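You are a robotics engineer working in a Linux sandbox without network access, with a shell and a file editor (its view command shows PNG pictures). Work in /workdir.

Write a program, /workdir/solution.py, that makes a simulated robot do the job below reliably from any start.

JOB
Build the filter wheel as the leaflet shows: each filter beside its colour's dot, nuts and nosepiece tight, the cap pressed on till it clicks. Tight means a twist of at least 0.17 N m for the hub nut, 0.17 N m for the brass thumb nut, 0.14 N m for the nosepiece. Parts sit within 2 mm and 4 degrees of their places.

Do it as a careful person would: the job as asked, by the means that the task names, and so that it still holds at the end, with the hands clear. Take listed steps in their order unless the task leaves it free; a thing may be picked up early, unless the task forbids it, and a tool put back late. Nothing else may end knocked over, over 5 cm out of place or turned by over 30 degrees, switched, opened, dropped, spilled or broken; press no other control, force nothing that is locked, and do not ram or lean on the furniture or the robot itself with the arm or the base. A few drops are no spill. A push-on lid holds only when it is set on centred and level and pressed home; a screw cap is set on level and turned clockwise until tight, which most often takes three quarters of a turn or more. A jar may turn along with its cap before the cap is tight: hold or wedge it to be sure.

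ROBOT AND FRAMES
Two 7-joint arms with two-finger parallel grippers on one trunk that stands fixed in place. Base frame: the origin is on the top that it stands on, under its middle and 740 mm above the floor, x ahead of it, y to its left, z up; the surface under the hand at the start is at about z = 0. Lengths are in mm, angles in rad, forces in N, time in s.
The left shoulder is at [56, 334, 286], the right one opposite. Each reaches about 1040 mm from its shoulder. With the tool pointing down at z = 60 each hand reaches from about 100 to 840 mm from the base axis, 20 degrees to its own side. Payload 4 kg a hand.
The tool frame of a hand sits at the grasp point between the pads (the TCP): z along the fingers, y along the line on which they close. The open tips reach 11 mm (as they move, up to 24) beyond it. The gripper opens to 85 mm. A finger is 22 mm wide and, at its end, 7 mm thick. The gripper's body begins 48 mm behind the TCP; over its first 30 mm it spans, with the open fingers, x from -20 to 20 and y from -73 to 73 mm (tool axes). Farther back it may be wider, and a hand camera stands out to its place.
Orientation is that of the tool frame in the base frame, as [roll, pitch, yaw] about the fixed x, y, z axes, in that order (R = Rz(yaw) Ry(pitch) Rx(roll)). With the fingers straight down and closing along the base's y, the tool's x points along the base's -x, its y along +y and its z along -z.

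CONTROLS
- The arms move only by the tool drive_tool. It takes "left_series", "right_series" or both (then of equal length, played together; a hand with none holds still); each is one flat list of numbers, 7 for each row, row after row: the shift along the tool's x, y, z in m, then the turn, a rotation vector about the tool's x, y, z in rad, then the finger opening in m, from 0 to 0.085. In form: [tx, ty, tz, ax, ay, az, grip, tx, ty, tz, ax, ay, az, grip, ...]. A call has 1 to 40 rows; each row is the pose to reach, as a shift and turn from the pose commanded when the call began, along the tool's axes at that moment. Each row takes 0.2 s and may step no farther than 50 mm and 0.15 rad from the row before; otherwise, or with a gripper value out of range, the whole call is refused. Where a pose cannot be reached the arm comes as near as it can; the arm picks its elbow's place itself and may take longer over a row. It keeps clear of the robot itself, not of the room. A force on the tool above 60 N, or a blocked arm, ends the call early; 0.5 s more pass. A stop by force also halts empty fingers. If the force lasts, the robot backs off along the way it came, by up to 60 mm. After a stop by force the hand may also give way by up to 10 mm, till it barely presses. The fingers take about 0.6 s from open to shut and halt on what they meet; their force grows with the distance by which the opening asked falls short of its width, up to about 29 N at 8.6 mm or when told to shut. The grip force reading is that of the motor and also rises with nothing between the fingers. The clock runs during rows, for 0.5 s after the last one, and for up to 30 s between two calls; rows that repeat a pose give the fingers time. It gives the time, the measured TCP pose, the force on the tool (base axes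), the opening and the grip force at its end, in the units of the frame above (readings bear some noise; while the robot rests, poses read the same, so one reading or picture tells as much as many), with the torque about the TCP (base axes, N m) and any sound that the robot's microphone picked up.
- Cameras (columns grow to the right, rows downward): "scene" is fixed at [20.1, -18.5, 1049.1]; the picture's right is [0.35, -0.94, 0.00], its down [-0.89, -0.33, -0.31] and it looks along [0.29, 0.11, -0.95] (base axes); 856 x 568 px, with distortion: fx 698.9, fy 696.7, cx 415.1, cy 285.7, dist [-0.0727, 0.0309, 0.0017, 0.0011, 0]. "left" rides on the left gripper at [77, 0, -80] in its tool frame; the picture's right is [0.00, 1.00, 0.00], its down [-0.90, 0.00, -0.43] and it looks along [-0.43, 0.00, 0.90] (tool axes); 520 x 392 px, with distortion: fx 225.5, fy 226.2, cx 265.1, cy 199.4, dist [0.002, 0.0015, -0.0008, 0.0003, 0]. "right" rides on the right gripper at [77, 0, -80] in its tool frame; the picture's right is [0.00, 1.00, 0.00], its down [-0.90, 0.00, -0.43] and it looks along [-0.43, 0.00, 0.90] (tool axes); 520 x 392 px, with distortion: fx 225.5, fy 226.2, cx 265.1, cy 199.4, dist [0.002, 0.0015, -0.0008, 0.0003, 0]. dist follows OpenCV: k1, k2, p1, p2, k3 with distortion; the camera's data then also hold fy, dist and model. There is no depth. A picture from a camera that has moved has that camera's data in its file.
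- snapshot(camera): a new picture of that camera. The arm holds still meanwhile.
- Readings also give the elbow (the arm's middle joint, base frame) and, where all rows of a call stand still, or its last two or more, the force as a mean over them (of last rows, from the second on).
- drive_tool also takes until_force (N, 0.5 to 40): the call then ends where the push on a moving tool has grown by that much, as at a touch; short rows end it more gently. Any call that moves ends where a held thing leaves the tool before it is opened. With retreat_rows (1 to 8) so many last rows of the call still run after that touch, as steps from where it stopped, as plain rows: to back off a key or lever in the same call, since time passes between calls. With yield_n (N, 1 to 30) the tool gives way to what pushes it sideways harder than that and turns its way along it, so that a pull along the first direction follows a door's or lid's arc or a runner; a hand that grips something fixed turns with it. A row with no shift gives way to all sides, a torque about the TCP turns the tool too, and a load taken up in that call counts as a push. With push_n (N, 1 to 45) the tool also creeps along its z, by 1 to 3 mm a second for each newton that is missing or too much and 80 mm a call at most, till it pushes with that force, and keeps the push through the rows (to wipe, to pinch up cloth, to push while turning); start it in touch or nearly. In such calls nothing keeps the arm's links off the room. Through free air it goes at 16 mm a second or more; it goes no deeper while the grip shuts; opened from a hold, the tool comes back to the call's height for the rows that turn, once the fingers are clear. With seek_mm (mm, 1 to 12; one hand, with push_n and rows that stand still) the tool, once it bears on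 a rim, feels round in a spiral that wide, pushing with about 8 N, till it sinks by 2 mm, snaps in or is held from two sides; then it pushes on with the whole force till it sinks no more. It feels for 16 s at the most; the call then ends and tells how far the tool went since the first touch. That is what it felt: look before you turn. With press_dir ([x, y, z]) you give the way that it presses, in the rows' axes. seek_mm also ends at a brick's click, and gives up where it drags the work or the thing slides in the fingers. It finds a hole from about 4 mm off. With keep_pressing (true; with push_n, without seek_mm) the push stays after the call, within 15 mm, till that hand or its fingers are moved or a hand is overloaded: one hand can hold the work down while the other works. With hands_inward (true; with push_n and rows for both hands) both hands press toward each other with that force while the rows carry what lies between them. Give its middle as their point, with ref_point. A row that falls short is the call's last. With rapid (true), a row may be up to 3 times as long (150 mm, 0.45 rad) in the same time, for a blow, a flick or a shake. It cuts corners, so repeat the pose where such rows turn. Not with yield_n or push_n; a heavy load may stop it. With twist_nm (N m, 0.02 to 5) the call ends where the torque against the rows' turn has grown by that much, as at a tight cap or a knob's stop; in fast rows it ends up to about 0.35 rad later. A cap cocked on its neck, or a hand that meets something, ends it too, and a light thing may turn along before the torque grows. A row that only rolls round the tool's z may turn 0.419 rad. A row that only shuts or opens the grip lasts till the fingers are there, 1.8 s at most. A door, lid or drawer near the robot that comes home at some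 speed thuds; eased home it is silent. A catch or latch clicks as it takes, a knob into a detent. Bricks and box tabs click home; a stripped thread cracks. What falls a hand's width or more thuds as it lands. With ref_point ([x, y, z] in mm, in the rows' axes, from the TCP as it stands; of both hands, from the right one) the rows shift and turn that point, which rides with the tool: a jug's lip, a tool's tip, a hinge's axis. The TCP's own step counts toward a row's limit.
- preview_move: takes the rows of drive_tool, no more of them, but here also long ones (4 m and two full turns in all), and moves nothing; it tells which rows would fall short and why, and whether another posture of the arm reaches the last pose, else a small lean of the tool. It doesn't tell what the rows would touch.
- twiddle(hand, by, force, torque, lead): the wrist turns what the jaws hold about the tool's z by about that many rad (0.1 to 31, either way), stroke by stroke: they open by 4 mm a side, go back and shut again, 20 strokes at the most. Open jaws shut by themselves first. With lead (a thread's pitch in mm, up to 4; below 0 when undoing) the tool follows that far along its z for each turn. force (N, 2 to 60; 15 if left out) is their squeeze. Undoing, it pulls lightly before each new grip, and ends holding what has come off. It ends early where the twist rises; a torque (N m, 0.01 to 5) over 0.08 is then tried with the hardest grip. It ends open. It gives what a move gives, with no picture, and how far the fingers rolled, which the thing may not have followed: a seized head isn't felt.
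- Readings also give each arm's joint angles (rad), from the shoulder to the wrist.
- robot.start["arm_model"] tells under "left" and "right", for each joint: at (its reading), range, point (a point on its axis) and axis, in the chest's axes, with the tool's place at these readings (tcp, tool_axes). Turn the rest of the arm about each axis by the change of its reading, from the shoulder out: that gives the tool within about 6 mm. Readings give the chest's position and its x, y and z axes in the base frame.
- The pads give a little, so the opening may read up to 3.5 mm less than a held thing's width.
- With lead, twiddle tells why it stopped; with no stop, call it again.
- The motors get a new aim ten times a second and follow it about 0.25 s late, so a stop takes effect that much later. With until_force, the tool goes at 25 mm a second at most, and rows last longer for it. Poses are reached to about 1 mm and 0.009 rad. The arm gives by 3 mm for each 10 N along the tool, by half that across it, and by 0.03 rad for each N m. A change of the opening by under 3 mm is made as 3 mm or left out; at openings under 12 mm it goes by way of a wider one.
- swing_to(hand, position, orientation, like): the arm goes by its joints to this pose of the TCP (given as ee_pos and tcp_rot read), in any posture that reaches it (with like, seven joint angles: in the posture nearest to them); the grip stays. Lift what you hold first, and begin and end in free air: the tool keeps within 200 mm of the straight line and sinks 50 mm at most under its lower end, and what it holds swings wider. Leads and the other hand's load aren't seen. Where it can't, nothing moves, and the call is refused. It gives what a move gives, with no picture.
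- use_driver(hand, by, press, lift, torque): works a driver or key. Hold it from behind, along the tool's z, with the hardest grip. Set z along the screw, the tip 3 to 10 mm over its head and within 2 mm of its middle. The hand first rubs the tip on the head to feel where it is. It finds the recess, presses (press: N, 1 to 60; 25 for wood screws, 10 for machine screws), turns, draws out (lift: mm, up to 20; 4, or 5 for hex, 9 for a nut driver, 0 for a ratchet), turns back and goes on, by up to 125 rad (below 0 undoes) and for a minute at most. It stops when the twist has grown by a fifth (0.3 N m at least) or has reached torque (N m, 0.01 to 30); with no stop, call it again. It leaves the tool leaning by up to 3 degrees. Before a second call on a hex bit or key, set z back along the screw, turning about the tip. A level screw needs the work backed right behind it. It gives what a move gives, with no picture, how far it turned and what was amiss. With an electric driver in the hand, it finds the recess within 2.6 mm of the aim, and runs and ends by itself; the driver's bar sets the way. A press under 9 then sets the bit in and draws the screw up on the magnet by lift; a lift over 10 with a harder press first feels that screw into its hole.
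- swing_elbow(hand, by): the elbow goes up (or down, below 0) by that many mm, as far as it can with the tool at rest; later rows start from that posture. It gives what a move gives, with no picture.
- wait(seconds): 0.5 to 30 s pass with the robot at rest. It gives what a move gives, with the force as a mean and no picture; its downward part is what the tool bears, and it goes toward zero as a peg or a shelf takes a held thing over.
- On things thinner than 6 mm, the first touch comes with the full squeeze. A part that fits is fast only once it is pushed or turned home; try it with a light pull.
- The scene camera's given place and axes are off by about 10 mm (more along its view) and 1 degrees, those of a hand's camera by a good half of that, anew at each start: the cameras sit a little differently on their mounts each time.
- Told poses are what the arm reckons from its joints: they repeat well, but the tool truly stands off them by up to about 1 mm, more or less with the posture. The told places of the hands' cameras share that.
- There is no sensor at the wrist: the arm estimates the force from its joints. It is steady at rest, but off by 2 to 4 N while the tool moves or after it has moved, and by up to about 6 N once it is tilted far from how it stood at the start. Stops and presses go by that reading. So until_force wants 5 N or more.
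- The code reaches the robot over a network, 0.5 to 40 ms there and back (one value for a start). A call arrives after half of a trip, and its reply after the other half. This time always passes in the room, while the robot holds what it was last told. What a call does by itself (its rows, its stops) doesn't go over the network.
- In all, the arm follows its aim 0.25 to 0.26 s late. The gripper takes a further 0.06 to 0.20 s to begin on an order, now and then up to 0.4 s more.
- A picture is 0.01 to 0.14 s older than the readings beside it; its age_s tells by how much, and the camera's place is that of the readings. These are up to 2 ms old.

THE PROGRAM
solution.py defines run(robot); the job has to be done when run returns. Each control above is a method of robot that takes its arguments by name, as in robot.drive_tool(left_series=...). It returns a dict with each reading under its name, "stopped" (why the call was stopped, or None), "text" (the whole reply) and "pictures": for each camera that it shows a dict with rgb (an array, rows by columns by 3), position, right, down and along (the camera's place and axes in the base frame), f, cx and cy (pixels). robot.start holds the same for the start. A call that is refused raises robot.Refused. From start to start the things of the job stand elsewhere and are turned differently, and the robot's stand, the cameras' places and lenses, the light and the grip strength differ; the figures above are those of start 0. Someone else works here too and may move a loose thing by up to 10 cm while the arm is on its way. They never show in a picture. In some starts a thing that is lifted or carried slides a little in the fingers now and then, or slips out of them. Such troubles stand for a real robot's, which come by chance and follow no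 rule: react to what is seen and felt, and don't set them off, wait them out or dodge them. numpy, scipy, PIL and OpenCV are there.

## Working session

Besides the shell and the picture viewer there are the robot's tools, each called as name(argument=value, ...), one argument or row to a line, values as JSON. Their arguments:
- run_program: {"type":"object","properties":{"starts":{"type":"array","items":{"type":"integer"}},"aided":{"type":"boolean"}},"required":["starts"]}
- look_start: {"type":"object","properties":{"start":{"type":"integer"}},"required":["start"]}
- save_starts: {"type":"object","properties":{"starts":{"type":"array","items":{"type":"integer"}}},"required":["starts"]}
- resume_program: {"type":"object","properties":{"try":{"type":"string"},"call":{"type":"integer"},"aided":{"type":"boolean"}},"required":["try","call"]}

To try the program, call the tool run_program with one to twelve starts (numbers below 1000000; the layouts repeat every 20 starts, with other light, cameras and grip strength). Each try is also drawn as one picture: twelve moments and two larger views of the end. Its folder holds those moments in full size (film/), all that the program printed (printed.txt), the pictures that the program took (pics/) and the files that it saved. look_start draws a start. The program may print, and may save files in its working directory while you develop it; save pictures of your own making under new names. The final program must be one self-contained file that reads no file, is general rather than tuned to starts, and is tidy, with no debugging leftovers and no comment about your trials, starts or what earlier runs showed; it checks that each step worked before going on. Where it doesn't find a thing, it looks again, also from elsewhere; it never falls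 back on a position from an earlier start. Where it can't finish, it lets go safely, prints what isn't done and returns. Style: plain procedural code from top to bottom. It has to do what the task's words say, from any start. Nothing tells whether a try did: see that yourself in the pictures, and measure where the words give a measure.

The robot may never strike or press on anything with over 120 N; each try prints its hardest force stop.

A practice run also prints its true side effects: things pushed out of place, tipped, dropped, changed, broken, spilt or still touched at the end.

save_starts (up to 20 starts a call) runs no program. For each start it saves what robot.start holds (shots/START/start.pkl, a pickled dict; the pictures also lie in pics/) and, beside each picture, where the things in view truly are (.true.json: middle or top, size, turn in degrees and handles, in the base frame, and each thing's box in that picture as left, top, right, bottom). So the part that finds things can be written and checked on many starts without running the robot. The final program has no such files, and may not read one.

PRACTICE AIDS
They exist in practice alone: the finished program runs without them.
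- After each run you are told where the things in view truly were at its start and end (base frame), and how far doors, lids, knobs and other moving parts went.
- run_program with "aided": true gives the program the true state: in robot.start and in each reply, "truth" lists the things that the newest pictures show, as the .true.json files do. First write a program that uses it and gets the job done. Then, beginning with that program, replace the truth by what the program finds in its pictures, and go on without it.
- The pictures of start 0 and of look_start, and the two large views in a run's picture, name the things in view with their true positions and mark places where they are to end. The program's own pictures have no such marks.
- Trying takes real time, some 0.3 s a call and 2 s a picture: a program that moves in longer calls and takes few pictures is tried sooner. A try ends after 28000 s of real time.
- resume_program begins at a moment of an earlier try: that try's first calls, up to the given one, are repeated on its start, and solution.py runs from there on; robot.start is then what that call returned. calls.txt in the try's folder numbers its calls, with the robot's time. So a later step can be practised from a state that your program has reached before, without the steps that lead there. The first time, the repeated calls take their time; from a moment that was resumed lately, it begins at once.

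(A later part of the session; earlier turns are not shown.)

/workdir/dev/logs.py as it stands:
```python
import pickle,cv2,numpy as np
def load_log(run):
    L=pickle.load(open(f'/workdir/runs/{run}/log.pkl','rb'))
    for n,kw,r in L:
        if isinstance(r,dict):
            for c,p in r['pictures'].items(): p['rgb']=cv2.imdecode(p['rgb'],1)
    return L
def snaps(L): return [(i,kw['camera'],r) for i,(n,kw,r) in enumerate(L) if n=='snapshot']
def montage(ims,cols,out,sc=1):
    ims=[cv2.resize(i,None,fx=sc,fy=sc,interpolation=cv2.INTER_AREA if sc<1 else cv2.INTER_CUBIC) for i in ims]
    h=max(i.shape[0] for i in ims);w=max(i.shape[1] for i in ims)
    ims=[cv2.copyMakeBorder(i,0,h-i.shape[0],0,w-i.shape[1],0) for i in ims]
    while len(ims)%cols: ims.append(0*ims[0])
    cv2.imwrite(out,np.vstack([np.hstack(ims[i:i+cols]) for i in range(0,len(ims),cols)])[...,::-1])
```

```bash
cd /workdir && cat src/50_know.py src/60_work.py
```

```text
# ---------------------------------------------------------------- keeping track of the parts

def add_thing(name, pose, lost=False):
    things.append({"name": name, "pose": pose, "lost": lost, "failed": []})


def forget(thing):
    things[:] = [other for other in things if other is not thing]


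def known(name):
    return [thing for thing in things if thing["name"] == name and not thing["lost"]]


def pose_of(name):
    return next(pose for other, pose in scene() if other == name)


def missing():
    """The names of the parts that are neither on the base, nor in a hand, nor known on the table."""
    names = [thing["name"] for thing in things if not thing["lost"]] + [name for name, _ in fitted]
    names += [load[0] for load in held.values() if load]
    return [name for name in BULK if names.count(name) < (2 if name == "thumb nut" else 1)]


def overlaps(name, pose):
    own = bulk_of(name, pose)
    others = np.vstack([ROBOT_BULK] + [bulk_of(thing["name"], thing["pose"]) for thing in things if not thing["lost"]])
    gaps = np.linalg.norm(own[:, None, :2] - others[:, :2], axis=2) - own[:, None, 2] - others[:, 2]
    return gaps[:, others[:, 3] < 10].min() < -8


def confirmed(name, pose, views):
    """The leaflet pictures the parts, so where it may be in the way two views have to agree on a part."""
    shares = [fit(name, pose, [view], "", (1.5,))[1] for view in views]
    return sum(share > 0.4 for share in shares) >= (2 if pose[0, 3] > LEAFLET_FOOT else 1)


def discover(views, corners=TABLE):
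    """Searches the views for the missing parts, the large ones first."""
    for name in sorted(missing(), key=lambda name: -BULK[name][0][2]):
        stale = [thing for thing in things if thing["name"] == name and thing["lost"]]
        for thing in stale:
            forget(thing)
        for pose, score in find(name, views, corners):
            if score > 0.6 and name in missing() and not overlaps(name, pose) and confirmed(name, pose, views):
                add_thing(name, pose)
                stale = sorted(stale, key=lambda thing: apart(thing["pose"], pose))[1:]
                dbg("found", name, pz(pose), score)
        things.extend(stale)


def refresh(view):
    """Checks that the loose parts in plain view still stand where they did, and searches for those that do not."""
    camera = eye(view)
    for thing in things:
        name, pose = thing["name"], thing["pose"]
        if name != "base" and not thing["lost"] and apart(pose, camera) < 0.9 * camera[2, 3]:
            rim = apply(pose, circle(RING[name][0], RING[name][1], RING[name][2] + 2, 24, EITHER)[:, :3])
            if visible(view, name, pose, rim).mean() > 0.8:
                now, share = fit(name, pose, [view], "xy", (7, 4, 2, 1.5))
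                if share < 0.4:
                    thing["lost"] = True
                    dbg("lost", name, pz(pose), share)
                elif apart(now, pose) > 3:
                    thing["pose"] = now
    if missing():
        discover([view], (camera[:2, 3] - camera[2, 3] * 1.2, camera[:2, 3] + camera[2, 3] * 1.2))


def scan(robot, hand, x):
    """Pictures along a line across the hand's side of the table."""
    poses = [tool_down((x, SIDE[hand] * y, 200), -SIDE[hand] * np.pi / 2) for y in (380, 240, 100, -40)]
    return [look(robot, hand) for pose in poses if in_reach(hand, pose) and travel(robot, hand, pose)]


def calibrate(robot, hand, turn=0.0):
    """Finds the base and learns from it how the hand's camera sits on its mount; gives the pictures taken."""
    mount.pop(hand, None)
    views = []
    for x in (330, 450, 240):
        views += scan(robot, hand, x)
        found = [result for view in views for result in find("base", [view], free="xyz") if result[1] > 0.6]
        if found:
            break
    else:
        return None
    pose = max(found, key=lambda result: result[1])[0]
    base = upright(*pose[:2, 3], 0, heading(pose))
    out = base[:2, 3] - SHOULDER[hand][:2]
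    close = []
    for roll, back, z in ((-1.5, 10, 105), (0, 50, 105), (0, 0, 190), (1.5, 10, 105)):
        goal = tool_down((*base[:2, 3], z), np.arctan2(out[1], out[0]) + SIDE[hand] * (roll + turn)) @ frame((-back, 0, 0))
        if travel(robot, hand, goal if in_reach(hand, goal) else shifted(goal, (*(60 * out / np.linalg.norm(out)), 0))):
            close.append(look(robot, hand))
    base, share = fit("base", base, close, "xy", (14, 10, 6, 4, 2, 1.5), calibrate=True)
    base, _ = fit("base", base, close + views, "xy", (4, 3, 2, 2), calibrate=True)
    dbg("calibrated", hand, pz(base), share, _, mount[hand][:3, 3])
    if share < 0.6 or len(close) < 3:
        return None
    if known("base"):
        offset[hand] = pose_of("base")[:3, 3] - base[:3, 3]
        return [{**view, "tool": shifted(view["tool"], offset[hand])} for view in views]
    add_thing("base", base)
    return views


def handier(place):
    """The hand that has the place more comfortably in reach."""
    return min(HANDS, key=lambda hand: abs(np.linalg.norm(place[:2] - SHOULDER[hand][:2]) - 430))


def look_round(robot, place, height):
    """Pictures of a place from three sides."""
    hand = handier(place)
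    park(robot, OTHER[hand])
    opening[hand], views = 85.0, []
    out = place[:2] - SHOULDER[hand][:2]
    span, bearing = np.linalg.norm(out), np.arctan2(out[1], out[0])
    middle = SHOULDER[hand][:2] + out / span * np.clip(span, 270, 620)
    for roll in (-1.7, 0, 1.7):
        goal = tool_down((max(middle[0], 170), middle[1], height), bearing + roll)
        goal = shifted(goal, (0, 0, headroom(hand, goal)))
        for _ in range(10):
            if trespass(goal, loaded_balls(hand)) > 5:
                goal = shifted(goal, (-15, 0, 0) if goal[1, 3] > WALL + 120 else (0, 15, 0))
        if in_reach(hand, goal) and travel(robot, hand, goal):
            views.append(look(robot, hand))
    return views


def search(robot, name):
    return False


# ---------------------------------------------------------------- taking and setting down

def settled_fit(name, pose, views):
    """Fits a part in views from two sides, which also tell a little of its height."""
    found, _ = fit(name, pose, views, "xyz", (5, 3, 2, 1.5))
    dbg("   z", name, pz(found)[:3], pose[2, 3])
    return fit(name, shifted(pose, (0, 0, np.clip(0.5 * (found[2, 3] - pose[2, 3]), -0.6, 0.6))), views, "xy", (4, 2, 1.5))


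def pick(robot, hand, thing, yaw, lean):
    """Takes a thing; tells whether it is in the hand."""
    name = thing["name"]
    width, tips = GRIP[name]
    opening[hand] = width + WIDER
    thing["failed"].append((hand, yaw))
    if not hover(robot, hand, grasp_pose(name, thing["pose"], yaw, lean)):
        return False
    views = [look(robot, hand)]
    pose, share = fit(name, thing["pose"], views, "xy", (8, 5, 3, 1.5))
    dbg(" look1", pz(pose), share)
    thing["lost"] = share < 0.33
    refresh(views[0])
    goal = grasp_pose(name, pose, yaw, lean)
    if thing["lost"] or clearance([shifted(goal, (0, 0, up)) for up in (0, 20)], loaded_balls(hand), obstacles(thing)) < 1:
        return False
    if not come_down(robot, hand, shifted(goal, (0, 0, height_of(name) - tips + 6))):
        return False
    views.append(look(robot, hand))
    if fit(name, pose, views[1:], "xy", (4, 2, 1.5))[1] < 0.3:
        thing["lost"] = True
        dbg(" lost at look2")
        return False
    thing["pose"], share = pose, share = settled_fit(name, pose, views)
    dbg(" look2", pz(pose), share)
    goal = grasp_pose(name, pose, yaw, lean)
    for _ in range(2):
        if straight(robot, hand, goal, 5, until_force=10):
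            break
    if tool(hand)[2, 3] > goal[2, 3] + 2:
        return False
    grasp = np.linalg.inv(tool(hand)) @ pose
    grasp = frame((0, -grasp[1, 3], 0)) @ grasp
    set_fingers(robot, hand, 0)
    if not gripping(hand, width):
        set_fingers(robot, hand, width + WIDER)
        return False
    held[hand] = name, grasp
    forget(thing)
    view = look(robot, hand)
    seen, share = fit(name, view["tool"] @ grasp, [view], "xy", (3, 2, 1.5))
    sighting[hand] = np.linalg.inv(view["tool"]) @ seen
    dbg(" shut", name, readings[hand + "_opening"], readings[hand + "_gripper_force"], grasp[:3, 3], sighting[hand][:3, 3] - grasp[:3, 3], share)
    if name in KEYED:
        held[hand] = name, sighting[hand]
    rise(robot, hand, 15, 8)
    return True


def has_slid(view):
    """Whether the part in the hand has shifted since it was taken."""
    hand, name = view["hand"], view["held"][0]
    before = view["tool"] @ sighting[hand]
    now, share = fit(name, before, [view], "xy", (6, 3, 2, 1.5))
    dbg("   in hand", pz(np.linalg.inv(before) @ now), share, view["width"])
    return apart(before, now) > 1 or abs(wrap(heading(now) - heading(before))) > 0.012


def load(hand):
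    return tool(hand) @ held[hand][1]


def carrying(hand, pose, yaw):
    """The tool's pose that has the held part stand at pose; a round part is turned to suit the tool's yaw."""
    goal = pose @ np.linalg.inv(held[hand][1])
    if yaw is None:
        return goal
    return pose @ upright(0, 0, 0, yaw - heading(goal)) @ np.linalg.inv(held[hand][1])


def let_go(robot, hand):
    name = held[hand][0]
    held[hand] = None
    set_fingers(robot, hand, GRIP[name][0] + LOOSER)


def give_up(robot, hand):
    """Takes note that the part which was in this hand has fallen somewhere under it."""
    add_thing(held[hand][0], upright(*load(hand)[:2, 3]), lost=True)
    dbg(" SLIPPED", held[hand][0], pz(load(hand)))
    let_go(robot, hand)


def lower(robot, hand):
    """Lowers the held part till it stands, and lets go of it."""
    for _ in range(2):
        rise(robot, hand, -load(hand)[2, 3] - 8, 2 + load(hand)[2, 3] / 30, until_force=8)
        if load(hand)[2, 3] < 5:
            break
    name, pose = held[hand][0], load(hand)
    dbg(" set down", pz(pose))
    let_go(robot, hand)
    add_thing(name, upright(*pose[:2, 3], pose[2, 3] * (pose[2, 3] > 8), heading(pose)))
    rise(robot, hand, 20)


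def set_aside(robot, hand, wishes=()):
    """Stands the held part on the table: as wished (spot and tool's yaw) if it can, else on the nearest free spot."""
    name, bulk, options = held[hand][0], obstacles(), list(wishes)
    for spot in free_spots(name, load(hand)):
        out = spot[:2, 3] - SHOULDER[hand][:2]
        yaws = np.arctan2(out[1], out[0]) + np.radians(np.arange(-90, 91, 30))
        cost, yaw = min((grasp_cost(hand, carrying(hand, spot, yaw), GRIP[name][0] + WIDER, bulk), yaw) for yaw in yaws)
        if cost < 4:
            options.append((spot, yaw))
        if len(options) == 3:
            break
    for spot, yaw in options:
        if travel(robot, hand, shifted(carrying(hand, spot, yaw), (0, 0, 14))):
            break
    lower(robot, hand)


# ---------------------------------------------------------------- fitting

def seat_of(step):
    _, onto, place = step
    return pose_of(onto) @ upright(*place)


def update(name, pose):
    """Takes note of the measured pose of the base, or of a part on it."""
    if name == "base":
        known("base")[0]["pose"] = pose
    else:
        fitted[:] = [(other, np.linalg.inv(pose_of("base")) @ pose if other == name else place) for other, place in fitted]


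def aim(robot, hand, step, yaw):
    """Brings the held part just over its seat, measured afresh; gives that seat, or None if something is amiss."""
    name, onto, _ = step
    yaw, height = None if name in KEYED else yaw, ENTRY[name][0] + 4
    if not hover(robot, hand, carrying(hand, seat_of(step), yaw), height):
        return None
    views = [look(robot, hand)]
    pose, share = fit(onto, pose_of(onto), views, "xy", (8, 5, 3, 1.5))
    dbg(" ref1", onto, pz(pose), share)
    if has_slid(views[0]) or share < 0.4:
        return None
    update(onto, pose)
    if not come_down(robot, hand, shifted(carrying(hand, seat_of(step), yaw), (0, 0, height))):
        return None
    views.append(look(robot, hand))
    pose, share = settled_fit(onto, pose, views)
    dbg(" ref2", onto, pz(pose), share)
    return None if has_slid(views[1]) or share < 0.4 else pose @ upright(*step[2])


def line_up(robot, hand, seat, height):
    """Nudges the held part over the seat; the joints stick a little, so that takes a few goes."""
    for _ in range(4):
        miss = seat[:3, 3] + (0, 0, height) - load(hand)[:3, 3]
        if np.linalg.norm(miss[:2]) < 0.4 and abs(miss[2]) < 1:
            break
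        drive(robot, hand, [shifted(tool(hand), miss * (0.8, 0.8, 1))] * 2)
    dbg("   lined up", _, pz(np.linalg.inv(seat) @ load(hand)))


def insert(robot, hand, seat):
    """Lowers the held part onto its mate, feeling for the way in if it meets a rim; tells whether it went in."""
    entry, rest = ENTRY[held[hand][0]]
    line_up(robot, hand, seat, entry + 2)
    for attempt in range(4):
        height = load(hand)[2, 3] - seat[2, 3]
        if attempt < 2:
            rise(robot, hand, rest - height - 6, 1.5, until_force=8 + 4 * attempt)
        else:
            drive(robot, hand, [tool(hand)] * 2, push_n=10, seek_mm=2 * attempt - 1)
        dbg(" down", attempt, pz(np.linalg.inv(seat) @ load(hand)), readings[hand + "_wrist_force"])
        if load(hand)[2, 3] - seat[2, 3] < rest + min(0.4 * (entry - rest), 2.5):
            return True
    return False


def screw_home(robot, hand, seat):
    """Turns the held part down its thread till the twist has twice in a row risen to what is asked.

    A good margin over the twist that is due is asked first, and less where the fingers slip before that.
    """
    name = held[hand][0]
    grasp, height = held[hand][1], load(hand)[2, 3] - seat[2, 3]
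    held[hand], stops, margin = None, 0, 0.09
    for _ in range(16):
        reply = note(robot.twiddle(hand=hand, by=2 * np.pi, force=60, torque=TIGHT[name] + margin,
                                   lead=PITCH if height > 0.5 else 0.1))
        opening[hand] = GRIP[name][0] + 10
        rolled, stopped = float(reply["fingers rolled"]), "twist" in str(reply["stopped"])
        stops = stops * (rolled < 1.5) + 1 if stopped else 0
        if height == 0 and not stopped:
            margin -= 0.02
        height = max(height - PITCH * rolled / (2 * np.pi), 0)
        dbg(" twiddled", pz(np.linalg.inv(seat) @ tool(hand) @ grasp), height, stops, margin)
        if stops == 2 or margin < 0:
            break
        straight(robot, hand, grasp_pose(name, shifted(seat, (0, 0, height)), heading(tool(hand))))
    return stops == 2


def press_home(robot, hand, seat):
    """Presses on the cap with shut fingers till it clicks."""
    top = seat[:3, 3] + (0, 0, height_of("cap") + ENTRY["cap"][1])
    above = tool_down(top + (0, 0, tip_reach(0) + 7), heading(tool(hand)))
    straight(robot, hand, above, 10)
    set_fingers(robot, hand, 0)
    rise(robot, hand, -14, 1.5, until_force=6)
    for force in (15, 25, 35, 45):
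        if clicked():
            break
        drive(robot, hand, [tool(hand)] * 8, push_n=force)
        dbg(" pressed", force, tool(hand)[:3, 3] - top - (0, 0, tip_reach(0)), readings[hand + "_wrist_force"])
    rise(robot, hand, 25)
    return clicked()


def clicked():
    """Whether the cap has snapped on, and not popped off since."""
    news = [sound for sound in sounds if "snap" in sound or "click" in sound or "pop" in sound]
    return bool(news) and "pop" not in news[-1]


def inspect(robot, hand, name, seat):
    """Backs the empty hand off and measures the part that it has put on; gives its pose, or None if it isn't there."""
    above = grasp_pose(name, seat, heading(tool(hand)))
    straight(robot, hand, shifted(above, (0, 0, 35)), 12)
    views = [look(robot, hand)]
    hover(robot, hand, above, 60)
    views.append(look(robot, hand))
    pose, share = fit(name, seat, views, "xyz", (6, 4, 2, 1.5))
    dbg(" placed", name, pz(np.linalg.inv(seat) @ pose), share)
    return pose if share > 0.15 else None


def square_carousel(robot):
    """The carousel has some play on the shaft's flat; this turns it to the middle of that play."""
    seat, width = seat_of(STEPS[0]), GRIP["carousel"][0]
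    goals = [shifted(grasp_pose("carousel", seat, heading(seat) + turn), (0, 0, 3)) for turn in np.arange(12) * np.pi / 6]
    hand, goal = min(((hand, goal) for hand in HANDS for goal in goals),
                     key=lambda choice: grasp_cost(*choice, width + LOOSER, ROBOT_BULK))
    park(robot, OTHER[hand])
    opening[hand] = width + LOOSER
    for _ in range(3):
        hover(robot, hand, goal)
        pose, share = fit("carousel", pose_of("carousel"), [look(robot, hand)], "xy", (8, 5, 3, 1.5))
        error = wrap(heading(seat) - heading(pose))
        dbg(" carousel", pz(np.linalg.inv(seat) @ pose), share)
        if share < 0.4:
            return
        update("carousel", pose)
        goal = shifted(grasp_pose("carousel", pose, heading(goal)), (0, 0, 3))
        if abs(error) < 0.025 or not come_down(robot, hand, shifted(goal, (0, 0, 25))):
            return
        if straight(robot, hand, goal, 5, until_force=10):
            set_fingers(robot, hand, 0)
            drive(robot, hand, [tool(hand) @ frame(turn=(0, 0, -error * part)) for part in (0.5, 1, 1)])
            set_fingers(robot, hand, width + LOOSER)
        rise(robot, hand, 25)


def attempt(robot, step):
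    """One go at a step; tells whether the part is on, or gives None where another go may help."""
    name = step[0]
    if not known(name) and not search(robot, name):
        return False
    if name == "keeper":
        square_carousel(robot)
    choices = [(*plan(thing, seat_of(step)), thing) for thing in known(name)]
    (cost, hand, lean, take, give), spot, thing = min(choices, key=lambda choice: choice[0][0])
    dbg("=====", name, hand, cost, "lean", lean, "twist", twist(hand, grasp_pose(name, thing["pose"], take, lean)), "spot", None if spot is None else spot[:2, 3])
    if not np.isfinite(cost):
        return False
    park(robot, OTHER[hand])
    if not pick(robot, hand, thing, take, lean):
        return None
    if spot is not None:
        return set_aside(robot, hand, [(spot, give)])
    seat = aim(robot, hand, step, give)
    sounds.clear()
    if seat is None or not insert(robot, hand, seat):
        dbg(" AMISS")
        return set_aside(robot, hand)
    if name in TIGHT:
        home = screw_home(robot, hand, seat)
    else:
        let_go(robot, hand)
        home = name != "cap" or press_home(robot, hand, seat)
    pose = inspect(robot, hand, name, seat)
    if pose is None:
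        dbg(" !! not seen")
        add_thing(name, seat, lost=True)
        return None
    error = np.linalg.inv(seat) @ pose
    in_place = home and np.abs(error[:3, 3]).max() < 3.5 and abs(heading(error)) < 0.045
    if in_place or name in TIGHT and apart(seat, pose) < 3:
        fitted.append((name, np.linalg.inv(pose_of("base")) @ seat))
        return in_place
    dbg(" !! not in place")
    add_thing(name, pose)
    return None


def empty_hands(robot):
    for hand in HANDS:
        try:
            if held[hand]:
                set_aside(robot, hand)
        except Slipped:
            give_up(robot, hand)


def do_step(robot, step):
    """Fits one part; tells whether it is on."""
    for _ in range(12):
        try:
            done = attempt(robot, step)
            if done is not None:
                return done
        except Slipped:
            give_up(robot, "left" if held["left"] else "right")
        except robot.Refused as refusal:
            print("A move was refused:", refusal)
            empty_hands(robot)
    return False


def survey(robot):
    """Calibrates both cameras on the base and finds the parts; tells whether the work can begin."""
    views = []
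    for hand in HANDS:
        swing(robot, hand, rest_pose(hand))
    for hand in HANDS:
        taken = calibrate(robot, hand) or calibrate(robot, hand, turn=0.5)
        park(robot, hand)
        if not taken:
            print("The base was not found with the", hand, "camera.")
            return False
        views += taken
    discover(views)
    for name in missing():
        search(robot, name)
    return True


def run(robot):
    note(robot.start)
    steps = list(STEPS)
    try:
        if survey(robot):
            while steps and (keep() or do_step(robot, steps[0])):
                steps.pop(0)
        empty_hands(robot)
        for hand in HANDS:
            park(robot, hand)
    except robot.Refused as refusal:
        print("A move was refused:", refusal)
    print("Not done: " + ", ".join(name for name, _, _ in steps) if steps else "The filter wheel is built.")
```

```bash
cd /workdir && cat dev/lib.py dev/f1.py dev/rec.py dev/fast.py dev/throw.py dev/dropA.py dev/sub.py; ls runs; nproc; free -g
```

```text
exec(open('/workdir/dev/off.py').read())
def dbg(*a): print(*a)
def state(run,i):
    S=pickle.load(open(f'/workdir/runs/{run}/states.pkl','rb'))
    k=max(j for j in S if j<=i)
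    for n,v in pickle.loads(S[k]).items():
        g=globals()[n]
        if isinstance(g,dict): g.update(v)
        else: g[:]=v
def view_at(L,i):
    for n,kw,r in L[:i]:
        if isinstance(r,dict) and n!='snapshot': readings.update(r)
    return view_of(L[i][1]['camera'],L[i][2])
def draw(v,items,fx=1.6):
    im=np.clip(v['lens']['rgb']*balance[v['hand']]*1.3,0,255).astype(np.uint8);im=cv2.resize(im,None,fx=fx,fy=fx,interpolation=cv2.INTER_CUBIC)
    for n,p in items:
        for q in edges_in(v,n,p)[1]: cv2.circle(im,tuple(int(a) for a in (q+0.5)*fx),1,(0,255,255),-1)
    return im
import re
TN={'base':'drive base','carousel':'filter carousel','keeper':'black keeper plate','cover':'red wheel cover','thumb nut':'brass thumb nut','cap':'yellow dust cap'}
def samples(pat):
    S=[]
    for d in sorted(glob.glob('/workdir/runs/%s*'%pat)):
        run=os.path.basename(d);L=None;last=0
        for l in open(d+'/debug.txt'):
            if 'state kept' in l: last=int(re.match(r'\[(\d+)',l).group(1))
            m=re.match(r'\[(\d+)\] SAMPLE (.*?) from',l)
            if m:
                L=L or load_log(run);i=int(m.group(1));S.append((run,L,last,i,m.group(2)))
    return S
def setup(s):
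    run,L,a,b,name=s;state(run,a)
    V=[view_at(L,i) for i in range(a,b+1) if L[i][0]=='snapshot']
    place=things[-1]['pose'];T=[]
    for i in range(a+1,min(b+6,len(L))):
        if isinstance(L[i][2],dict): T+=[t for t in L[i][2].get('truth') or [] if t['name']==TN.get(name,name)]
    T=[t for t in T if np.hypot(*(np.array(t['centre'][:2])-place[:2,3]))<150 and not(name=='thumb nut' and t['tilt']<3 and 56<t['centre'][2]<60)]
    return V,place,(T[0] if T else None)
def crop(v,p,half=34,size=200):
    c=project(v,np.array([p],float))[0];d=np.linalg.norm(eye(v)[:3,3]-p);h=half*225/d*1.1;s=size/(2*h)
    M=np.array([[s,0,size/2-s*c[0]],[0,s,size/2-s*c[1]]])
    return cv2.warpAffine(np.clip(v['lens']['rgb']*balance[v['hand']]*1.3,0,255).astype(np.uint8),M,(size,size),flags=cv2.INTER_CUBIC),M
import os

def tossed(pat):
    for d in sorted(glob.glob('/workdir/runs/%s*'%pat)):
        run=os.path.basename(d);L=None
        for l in open(d+'/debug.txt'):
            if 'TOSSED' in l:
                name,a,b,c,place,centre,tilt=eval(l.split('TOSSED ')[1]);L=L or load_log(run);state(run,a)
                far=[view_at(L,i) for i in range(a,b) if L[i][0]=='snapshot'];close=[view_at(L,i) for i in range(b,c) if L[i][0]=='snapshot']
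                yield run[4:],name,far,close,np.array(place),np.array(centre),tilt
def tilt_of(p): return np.degrees(np.arccos(np.clip(p[2,2],-1,1)))
def show(v,name,p,c,half=26,size=200):
    im,M=crop(v,c,half,size)
    if p is not None:
        for q in outline_in(v,name,p)[1]: cv2.circle(im,tuple(int(x) for x in (M@[*q,1]*16).round()),16,(0,255,255),-1,cv2.LINE_AA,4)
    return im
exec(open('/workdir/dev/lib.py').read())
ims=[];only=sys.argv[2:] 
for run,name,far,close,place,c,tilt in tossed(sys.argv[1]):
    if only and not any(o in name for o in only): continue
    t0=time.time();F=find_lying(name,far,place,130);t1=time.time();C=find_lying(name,close,c+(1.5,-1,0),10);t2=time.time()
    def d(r): return '%5.1f t%3d s%.2f e%3d'%(np.linalg.norm(middle_of(name,r[0])-c),tilt_of(r[0]),r[1],r[2]) if r else ' '*22
    other=next((r for r in F if np.linalg.norm(middle_of(name,r[0])-middle_of(name,F[0][0]))>12),None)
    alt=next((r for r in C if r[0][:3,2]@C[0][0][:3,2]<0.7),None)
    bad=not C or abs(tilt_of(C[0][0])-tilt)>12 or np.linalg.norm(middle_of(name,C[0][0])-c)>3
    print(run[5:],'%-9s t%3d d%3d'%(name[:9],tilt,np.linalg.norm((c-place)[:2])),len(far),len(close),'|',d(F and F[0]),'|',d(other)[11:],'||',d(C and C[0]),'|',d(alt)[6:],'%.0fs'%(t1-t0),'BAD'*bool(bad))
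    if bad: ims+=[show(v,name,C[0][0] if C else None,c) for v in (close+close+close)[:3]]
if ims: montage(ims[:24],6,'v/a.png')


# ======== development wrapper (not part of the final program) ========
_out = open('debug.txt', 'w')
_print = print
def print(*a):
    _print(*a, file=_out, flush=True)
    if str(a[0]).startswith(('Not', 'cpu')): _print(*a)
import pickle as _pk, time as _tm, traceback as _tb
_run = run
_log = []
class _Rec:
    def __init__(s, r): s.r = r; s.start = r.start; s.Refused = r.Refused; s._keep('start', {}, r.start)
    def _keep(s, n, kw, rep):
        d = dict(rep)
        d['pictures'] = {c: {**p, 'rgb': cv2.imencode('.png', p['rgb'])[1]} for c, p in rep.get('pictures', {}).items()}
        _log.append((n, kw, d))
    def __getattr__(s, n):
        def f(**kw):
            try: rep = getattr(s.r, n)(**kw)
            except s.Refused as e:
                print('   REFUSED', n, e); _log.append((n, kw, 'refused ' + str(e))); raise
            s._keep(n, kw, rep)
            t = [l for l in rep['text'].split('\n') if not l.startswith(('left_', 'right_', 'chest', 'time_s', 'left joints', 'right joints', 'truth', 'head pan'))]
            t = [l.replace('the force on the tool changed by as much as was asked; the commanded pose now lies on the row\'s line, as far along as the tool got', 'force') for l in t]
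            if (t or rep['stopped']) and n not in ('snapshot',) and not (n == 'swing_elbow' and not rep['stopped']): print('   #%d %s t=%s' % (len(_log) - 1, n, rep.get('time_s')), ' | '.join(t)[:400])
            return rep
        return f
def dbg(*a):
    print('[%d]' % (len(_log) - 1), *[np.round(x, 2) if isinstance(x, (np.ndarray, float)) else x for x in a])
def run(robot):
    np.set_printoptions(precision=2, suppress=True, linewidth=170)
    t0 = _tm.process_time()
    try: _run(_Rec(robot))
    finally:
        _pk.dump(_log, open('log.pkl', 'wb')); print('cpu', round(_tm.process_time() - t0, 1))
def pz(p): return np.r_[p[:3,3],np.degrees(turn_of(upright(0,0,0,-heading(p))@p)[:2]),np.degrees(heading(p))]
_states={}
def keep():
    _states[len(_log)-1]=_pk.dumps(dict(readings={k:v for k,v in readings.items() if k!='pictures'},opening=opening,offset=offset,mount=mount,balance=balance,held=held,sighting=sighting,things=things,fitted=fitted))
    _pk.dump(_states,open('states.pkl','wb')); dbg('state kept')
def restore(b):
    import base64
    for k,v in _pk.loads(base64.b64decode(b)).items():
        g=globals()[k]
        if isinstance(g,dict): g.update(v)
        else: g[:]=v
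# development only: no screwing, no pressing
STEPS[:] = [s for s in STEPS if s[0] != "hub nut"]
def screw_home(robot, hand, seat):
    let_go(robot, hand); return True
def press_home(robot, hand, seat): return True
STEPS[-1] = ("cap", "nosepiece", (0, 0, 28.5, 0))
STEPS[-2] = ("nosepiece", "cover", (0, -40, 31.5, 0))
STEPS[-3] = ("thumb nut", "cover", (-72, 0, 33.5, 0))
STEPS[-4] = ("thumb nut", "cover", (72, 0, 33.5, 0))
ENTRY["nosepiece"] = (3, 0.5); ENTRY["thumb nut"] = (6.5, 0)
# development only: tosses the small parts and takes pictures of how they lie
TN={'base':'drive base','carousel':'filter carousel','keeper':'black keeper plate','cover':'red wheel cover','thumb nut':'brass thumb nut','cap':'yellow dust cap'}
def true_of(robot,name,near):
    T=[t for t in note(robot.wait(seconds=0.5)).get('truth') or [] if t['name']==TN.get(name,name)]
    T=[t for t in T if not any(np.hypot(*(np.array(t['centre'][:2])-p[:2,3]))<4 for n,p in scene() if n==name)]
    return min(T,key=lambda t:np.hypot(*(np.array(t['centre'][:2])-near[:2]))) if T else None
def run(robot):
    note(robot.start)
    rng=np.random.default_rng(int(abs(readings['left_ee_pos'][0]*1000+readings['right_ee_pos'][1]*77+robot.start['pictures']['scene']['rgb'].sum()))%2**31)
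    survey(robot)
    names=['thumb nut','hub nut','cap','nosepiece',*rng.permutation(list(FILTERS))[:3],'thumb nut','hub nut']
    for name in map(str,names):
        if not known(name): continue
        thing=known(name)[0]
        spots=free_spots(name,pose_of('base'),thing);spot=spots[rng.integers(25)]
        cost,hand,lean,take,give=min(best_grasp(h,thing,spot,(30,24,12,0)[:1+k]) for h in HANDS for k in (rng.integers(2)*3,))
        if not np.isfinite(cost): cost,hand,lean,take,give=min(best_grasp(h,thing,spot,LEANS) for h in HANDS)
        if not np.isfinite(cost): continue
        park(robot,OTHER[hand])
        try:
            if not pick(robot,hand,thing,take,lean): continue
            out=spot[:2,3]-SHOULDER[hand][:2];b=np.arctan2(out[1],out[0])
            G=[tool_down((*spot[:2,3],rng.uniform(60,110)),b+y,-0.96) for y in np.radians(np.arange(-90,91,15))]
            g=min(G,key=lambda g:grasp_cost(hand,g,40,obstacles()))
            dbg('TOSS',name,hand,grasp_cost(hand,g,40,obstacles()),twist(hand,g),arm_shape(hand,g)[1],travel(robot,hand,g),np.array(readings[hand+'_joint angles']))
        except Slipped: pass
        place=load(hand)[:3,3];let_go(robot,hand);park(robot,hand)
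        t=true_of(robot,name,place)
        if t is None: dbg('NOT SEEN',name);continue
        keep();a=len(_log)
        look_round(robot,place,190);b=len(_log)
        look_round(robot,np.array(t['centre'])+(*rng.normal(0,1.5,2),0),80)
        dbg('TOSSED',repr((name,a,b,len(_log),place.round(1).tolist(),t['centre'],t['tilt'])))
        c=t['centre']
        if t['tilt']<3 and c[2]<height_of(name)/2+2: add_thing(name,upright(c[0],c[1]));things.insert(0,things.pop())
        else: add_thing(name,upright(c[0],c[1],max(c[2]-height_of(name)/2,0)),lost=True)
def refresh(view): pass
# development only: lets parts go near the base and records how they land
TN={'base':'drive base','carousel':'filter carousel','keeper':'black keeper plate','cover':'red wheel cover','thumb nut':'brass thumb nut','cap':'yellow dust cap'}
_drive=drive; _X={'armed':False}
def drive(robot,hand,poses,**o):
    if _X['armed'] and held[hand] and not o:
        near=[k for k,p in enumerate(poses) if apart(p@held[hand][1],pose_of('base'))<120 and (p@held[hand][1])[2,3]>20]
        hit=[k for k in near if _X['rng'].random()<0.16]
        if hit:
            k=hit[0];poses=(poses+[poses[-1]]*3)[:k+3];s=rows(hand,poses)
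            for j in range(k,len(poses)): s[hand+'_series'][7*j+6]=(GRIP[held[hand][0]][0]+12)/1000
            note(robot.drive_tool(**s));_X['armed']=False;_X['at']=pz(np.linalg.inv(pose_of('base'))@poses[k]@held[hand][1])[:3]
            raise Slipped
    return _drive(robot,hand,poses,**o)
def sample_views(robot,hand,place,name):
    out=place[:2,3]-SHOULDER[hand][:2];b=np.arctan2(out[1],out[0])
    for roll in (0,1.4,-1.4):
        g=tool_down((*place[:2,3],140),b+roll)@frame((-30,0,0))
        if in_reach(hand,g) and travel(robot,hand,g): look(robot,hand)
    T=[t for t in _log[-1][2].get('truth',[]) if t['name']==TN.get(name,name)]
    T.sort(key=lambda t:np.hypot(*(np.array(t['centre'][:2])-place[:2,3])))
    return T
def run(robot):
    note(robot.start);views=[]
    _X['rng']=rng=np.random.default_rng(int(abs(readings['left_ee_pos'][0]*1000+readings['right_ee_pos'][1]*77+robot.start['pictures']['scene']['rgb'].sum()))%2**31)
    for hand in HANDS: swing(robot,hand,rest_pose(hand))
    for hand in HANDS: views+=calibrate(robot,hand);park(robot,hand)
    discover(views)
    first=rng.choice(FIRST)
    for i,step in enumerate(STEPS):
        name=step[0]
        for k in range(8):
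            _X['armed']=i>=first and k<2;keep()
            try: done=attempt(robot,step)
            except Slipped:
                hand='left' if held['left'] else 'right';place=load(hand);give_up(robot,hand);keep()
                T=sample_views(robot,hand,place,name)
                T=[t for t in T if not(name=='thumb nut' and t['tilt']<3 and t['centre'][2]>50)]
                t=T[0] if T else None
                dbg('SAMPLE',name,'from',_X.get('at'),'to',t and (apply(np.linalg.inv(pose_of('base')),np.array(t['centre'])).round(),t['tilt']))
                if t is None or t['tilt']>4 or t['centre'][2]>height_of(name)/2+3:
                    if name in ('carousel','keeper','cover','nosepiece'): return
                    forget(things[-1]);fitted.append((name,np.linalg.inv(pose_of('base'))@seat_of(step)))
                    if t is not None and t['centre'][2]>22 and (name not in FILTERS or _X.setdefault('n',[]).append(1) or len(_X['n'])>2): return
                    break
            else:
                if done is not None: break
FIRST=[0,1,1,7,8,9,9,11,12]
def sub(f,a,b,n=1):
    s=open('/workdir/'+f).read(); assert s.count(a)>=1,(f,a); open('/workdir/'+f,'w').write(s.replace(a,b) if n==0 else s.replace(a,b,n))
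def cut(f,a,b,new):
    s=open('/workdir/'+f).read(); i=s.index(a); j=s.index(b,i) if b else len(s); open('/workdir/'+f,'w').write(s[:i]+new+s[j:])
002_start0
003_start0
004_start0
005_start2
006_start2
007_start22
007_start25
007_start31
007_start34
008_start22
008_start25
008_start31
008_start34
009_start34
010_start34
011_start34
012_start34
013_start34
014_start26
014_start28
014_start34
015_start21
015_start23
015_start24
015_start27
015_start28
015_start29
015_start30
015_start32
016_start27
016_start32
016_start33
016_start35
016_start36
016_start37
016_start38
016_start39
016_start40
016_start42
016_start45
016_start51
017_start41
017_start43
017_start44
017_start46
017_start47
017_start48
017_start49
017_start50
018_start52
018_start53
018_start54
018_start55
018_start56
018_start57
018_start58
018_start59
018_start60
018_start61
018_start62
018_start63
019_start64
019_start65
019_start66
019_start67
019_start68
019_start69
019_start70
019_start71
019_start72
019_start73
019_start74
019_start75
020_start65
020_start68
020_start71
021_start76
021_start77
021_start78
021_start79
021_start80
021_start81
021_start82
021_start83
2
               total        used        free      shared  buff/cache   available
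Mem:               3           0           3           0           0           3
Swap:              0           0           0
```

```bash
cd /workdir && cat dev/off.py | head -50; time python3 dev/f1.py 021
```

```text
import glob,sys,time
np_=None
for f in sorted(glob.glob('/workdir/src/[1-8]*.py')): exec(open(f).read())
exec(open('/workdir/dev/logs.py').read())
np.set_printoptions(precision=2,suppress=True,linewidth=170)
NAMES={'drive base':'base','filter carousel':'carousel','black keeper plate':'keeper','red wheel cover':'cover','brass thumb nut':'thumb nut','yellow dust cap':'cap'}
class Fake:
    def __init__(s,r): s.r=r
    def snapshot(s,camera): return s.r
def view_of(c,r): return look(Fake(r),c)
def reset():
    balance.clear();things.clear();fitted.clear()
    mount.clear()
    for h in HANDS: held[h]=None
def truths(L):
    T=[]
    for n,kw,r in L:
        if isinstance(r,dict):
            for t in r.get('truth',[]) or []:
                nm=NAMES.get(t['name'],t['name'])
                if nm in BULK and not any(a==nm and (nm!='thumb nut' or np.hypot(*(p[:2,3]-t['centre'][:2]))<20) for a,p in T):
                    T.append((nm,upright(t['centre'][0],t['centre'][1],0,np.radians(t['yaw']))))
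    return T
def overlay(view,name,pose,sc=4,half=None,gain=1.0):
    P,uv,n,tones=edges_in(view,name,pose)
    allp=project(view,apply(pose,EDGES[name][:,:3]))
    c=(allp.max(0)+allp.min(0))/2
    if half is None: half=int((allp.max(0)-allp.min(0)).max()/2+12)
    size=sc if sc>50 else 2*half*sc; s=size/(2*half)
    M=np.array([[s,0,size/2-s*c[0]],[0,s,size/2-s*c[1]]])
    im=cv2.warpAffine(np.clip(view['lens']['rgb']*balance[view['hand']]*gain,0,255).astype(np.uint8),M,(int(size),int(size)),flags=cv2.INTER_CUBIC)
    for q in uv: cv2.circle(im,tuple(int(a) for a in (M@[*q,1]*16).round()),16,(0,255,255),-1,cv2.LINE_AA,4)
    return im
def pz(p): return np.r_[p[:3,3],np.degrees(turn_of(upright(0,0,0,-heading(p))@p)[:2]),np.degrees(heading(p))]
def pm(m): return np.r_[m[:3,3],np.degrees(turn_of(m))]
def views_of(L):
    V=[]
    for i,(n,kw,r) in enumerate(L):
        if not isinstance(r,dict): continue
        if n=='snapshot': v=view_of(kw['camera'],r);v['call']=i;V.append(v)
        else: note(r)
    return V
def old_view(f,hand):
    d=pickle.load(open(f,'rb'));T=np.eye(4);T[:3,3]=d['pose'][0];T[:3,:3]=d['pose'][1]
    readings.update({hand+'_ee_pos':T[:3,3],hand+'_tcp_rot':Rotation.from_matrix(T[:3,:3]).as_euler('xyz'),hand+'_opening':d['opening']})
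    return view_of(hand,{'pictures':{hand:d}})
def old_views(tag,hand): return [old_view(f,hand) for f in sorted(glob.glob(f'/workdir/runs/005_start2/{tag}?.pkl'))]
76 thumb nut t  0 d  4 3 3 |   2.4 t  1 s0.74 e 60 | s0.36 e  1 ||   1.4 t  3 s0.68 e 49 | t155 s0.36 e  1 2s 
76 hub nut   t  0 d  6 3 3 |   3.7 t 46 s0.69 e 55 | s0.43 e 16 ||   2.0 t  2 s0.64 e 43 | t175 s0.35 e  0 5s 
76 cap       t180 d 50 3 3 |   1.1 t178 s0.93 e120 | s0.30 e -4 ||   0.8 t178 s0.91 e117 | t  0 s0.89 e 64 2s 
76 nosepiece t  0 d  1 3 3 |   0.5 t  0 s0.82 e149 | s0.35 e  0 ||   0.3 t  0 s0.67 e102 | t179 s0.50 e 53 10s 
77 thumb nut t180 d 28 3 3 |   1.8 t172 s0.73 e 95 | s0.41 e  7 ||   0.7 t178 s0.73 e 94 | t  6 s0.68 e 50 2s 
77 hub nut   t  0 d 43 3 3 |   2.7 t 34 s0.79 e 73 | s0.57 e 19 ||   2.1 t  4 s0.70 e 51 | t153 s0.46 e 24 5s 
77 nosepiece t 94 d 36 3 3 | 113.5 t 34 s0.55 e 25 | s0.41 e 11 ||   1.3 t 95 s0.53 e 51 | t 86 s0.30 e-15 16s 
77 orange fi t  0 d  2 3 3 |   4.5 t171 s0.63 e 83 | s0.26 e-12 ||   0.6 t 10 s0.82 e 60 | t 42 s0.67 e 46 2s 
77 blue filt t  0 d  0 3 3 |   1.4 t152 s0.54 e 54 |             ||   1.1 t  2 s0.65 e 36 | t174 s0.43 e 21 1s 
77 purple fi t 66 d 14 3 3 |   0.7 t 69 s0.71 e 53 | s0.44 e 12 ||   0.8 t 70 s0.60 e 33 | t 16 s0.39 e  5 2s 
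77 thumb nut t  0 d  4 3 3 |   3.2 t  0 s0.75 e 61 | s0.50 e 26 ||   1.6 t  3 s0.74 e 58 | t167 s0.37 e  4 2s 
78 thumb nut t  0 d  6 3 3 |   2.1 t  3 s0.83 e 73 | s0.42 e 18 ||   1.0 t  1 s0.74 e 60 | t150 s0.40 e 10 2s 
78 hub nut   t180 d 39 3 3 |   1.8 t167 s0.77 e102 | s0.54 e 17 ||   0.5 t178 s0.74 e 94 | t 10 s0.59 e 35 7s 
78 cap       t  0 d 10 3 3 |   3.5 t  2 s0.77 e 50 | s0.27 e -4 ||   1.4 t  1 s0.84 e 59 | t177 s0.50 e 32 2s 
78 nosepiece t 94 d 46 2 2 |   2.0 t 94 s0.73 e 75 | s0.35 e  0 ||   2.2 t 71 s0.39 e 10 | t 81 s0.40 e  8 10s BAD
78 thumb nut t180 d 38 3 3 |   1.6 t176 s0.72 e 92 | s0.47 e 28 ||   0.2 t179 s0.73 e 95 | t 13 s0.61 e 39 3s 
79 thumb nut t180 d 27 3 3 |   1.0 t174 s0.85 e124 | s0.54 e 35 ||   0.4 t179 s0.84 e120 | t  6 s0.66 e 47 2s 
79 hub nut   t180 d 42 3 3 |   2.4 t173 s0.62 e 64 | s0.49 e 13 ||   1.4 t174 s0.58 e 55 | t 21 s0.56 e 32 5s 
79 cap       t180 d 45 3 3 |   1.5 t175 s0.93 e122 | s0.33 e -1 ||   0.4 t178 s0.82 e 98 | t  0 s0.84 e 58 2s 
79 nosepiece t 94 d 37 3 3 |  80.2 t 26 s0.55 e 30 | s0.46 e 19 ||   3.7 t101 s0.26 e-26 | t 66 s0.24 e-29 13s BAD
79 blue filt t  0 d  3 3 3 |   1.6 t173 s0.67 e 95 | s0.38 e  3 ||   0.7 t  0 s0.72 e 46 | t171 s0.44 e 26 1s 
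79 red filte t  0 d  4 3 3 |   2.3 t  2 s0.67 e 36 | s0.60 e 34 ||   4.0 t161 s0.44 e 26 | t 54 s0.51 e 22 5s BAD
79 orange fi t  0 d  1 3 3 |   3.3 t168 s0.64 e 84 | s0.22 e-19 ||   0.6 t 11 s0.76 e 53 | t162 s0.49 e 40 2s 
79 thumb nut t 90 d  9 3 3 |   3.2 t149 s0.42 e 16 | s0.28 e-11 ||   1.5 t 74 s0.51 e 19 | t 82 s0.40 e  7 1s BAD
80 thumb nut t  0 d  5 3 3 |   2.2 t  3 s0.79 e 66 | s0.46 e 12 ||   1.6 t  2 s0.77 e 65 | t150 s0.46 e 27 2s 
80 hub nut   t  0 d  6 3 3 |   2.4 t  4 s0.72 e 54 | s0.43 e 18 ||   2.3 t  2 s0.64 e 41 | t 50 s0.49 e 23 4s 
80 cap       t  0 d  3 3 3 |   2.8 t  1 s0.76 e 48 | s0.37 e  1 ||   1.5 t  5 s0.83 e 57 | t177 s0.47 e 24 2s 
80 nosepiece t  0 d  6 3 3 |   1.3 t  1 s0.81 e146 | s0.59 e 37 ||   0.9 t  0 s0.65 e 95 | t179 s0.48 e 48 12s 
80 yellow fi t  0 d  5 3 3 |   4.8 t176 s0.60 e 75 | s0.23 e-17 ||   3.3 t167 s0.58 e 65 | t  3 s0.84 e 62 2s BAD
80 blue filt t 90 d 14 2 2 |   2.7 t 58 s0.73 e 32 | s0.34 e  0 ||   1.6 t 95 s0.48 e 18 | t 77 s0.45 e 11 1s 
80 purple fi t  0 d  2 3 3 |   1.7 t159 s0.42 e 21 | s0.19 e-20 ||   2.7 t172 s0.38 e  9 | t  4 s0.40 e  5 2s BAD
80 hub nut   t  0 d  4 3 3 |  94.2 t  3 s0.78 e 62 | s0.72 e 54 ||   1.4 t  9 s0.67 e 45 | t 47 s0.46 e 16 7s 
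81 thumb nut t  0 d  7 3 3 |   1.9 t 16 s0.77 e 62 | s0.53 e 21 ||   1.8 t  0 s0.77 e 64 | t 51 s0.44 e 15 2s 
81 hub nut   t 90 d  8 3 3 |  66.8 t151 s0.49 e 32 | s0.57 e 31 ||   5.5 t 55 s0.36 e  1 | t 16 s0.36 e  0 8s BAD
81 cap       t180 d 59 3 3 |   1.9 t175 s0.93 e109 | s0.43 e  6 ||   1.8 t177 s0.83 e 91 | t  1 s0.85 e 52 2s 
81 nosepiece t 94 d 36 3 3 | 127.9 t  8 s0.51 e 25 | s0.29 e-17 ||   1.1 t 93 s0.67 e 92 | t 87 s0.30 e-13 15s 
81 orange fi t  0 d  6 3 3 |   3.7 t174 s0.62 e 79 | s0.38 e  5 ||   2.1 t168 s0.64 e 78 | t  8 s0.85 e 56 2s BAD
81 red filte t  0 d  6 2 2 |   3.1 t163 s0.55 e 37 | s0.65 e 22 ||   1.1 t  9 s0.66 e 28 | t169 s0.48 e 25 1s 
82 thumb nut t  0 d  5 3 3 |   1.9 t 14 s0.80 e 68 | s0.68 e 30 ||   2.1 t  3 s0.77 e 64 | t156 s0.41 e 15 2s 
82 hub nut   t  0 d  7 3 3 |   3.4 t  1 s0.76 e 59 | s0.66 e 32 ||   2.8 t  4 s0.60 e 36 | t147 s0.40 e 11 7s 
82 cap       t180 d 42 3 3 |   2.2 t176 s0.94 e124 | s0.48 e 10 ||   1.6 t178 s0.91 e117 | t  0 s0.89 e 64 3s 
82 nosepiece t 94 d 32 3 3 |  95.5 t 15 s0.52 e 47 | s0.48 e 32 ||   1.9 t 86 s0.33 e -7 | t 86 s0.30 e-15 14s 
82 yellow fi t  0 d  6 3 3 |   4.3 t163 s0.56 e 61 | s0.56 e 30 ||   0.7 t  6 s0.92 e 71 | t165 s0.58 e 67 3s 
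82 red filte t  0 d  6 3 3 |   3.2 t 52 s0.63 e 43 | s0.53 e 24 ||   2.5 t  2 s0.70 e 43 | t169 s0.49 e 41 5s 
82 green fil t  0 d  5 3 3 |   2.4 t157 s0.54 e 53 | s0.24 e-19 ||   1.4 t175 s0.46 e 31 | t 53 s0.42 e 10 1s BAD
82 thumb nut t180 d 25 3 3 |   3.0 t166 s0.76 e102 | s0.57 e 33 ||   2.0 t177 s0.78 e106 | t 11 s0.64 e 44 3s 
83 thumb nut t  0 d  2 3 3 |   2.1 t 11 s0.82 e 60 |             ||   1.7 t  1 s0.66 e 39 | t150 s0.34 e -3 1s 
83 hub nut   t  0 d  7 3 3 |   3.5 t 21 s0.70 e 51 | s0.58 e 27 ||   2.4 t  3 s0.59 e 35 | t173 s0.37 e  4 8s 
83 cap       t180 d 43 3 3 |   0.9 t179 s0.88 e111 | s0.36 e  0 ||   1.2 t178 s0.82 e 97 | t  2 s0.79 e 52 3s 
83 nosepiece t 94 d 42 3 3 | 182.5 t125 s0.20 e-26 | s0.25 e-36 ||   2.9 t 97 s0.32 e -7 | t 84 s0.24 e-29 11s 
83 red filte t180 d 46 3 3 |   0.5 t179 s0.78 e128 | s0.80 e 41 ||   0.2 t179 s0.78 e121 | t  1 s0.74 e 44 3s 
83 green fil t  0 d  1 3 3 |   3.7 t176 s0.48 e 40 | s0.14 e-27 ||   1.6 t 42 s0.41 e  7 | t 47 s0.39 e  5 2s BAD
83 purple fi t  0 d  5 3 3 |   1.6 t 45 s0.44 e 13 | s0.14 e-27 ||   0.8 t  9 s0.39 e  4 | t 57 s0.35 e  0 2s 
real	4m38.609s
user	4m30.488s
sys	0m0.404s
```

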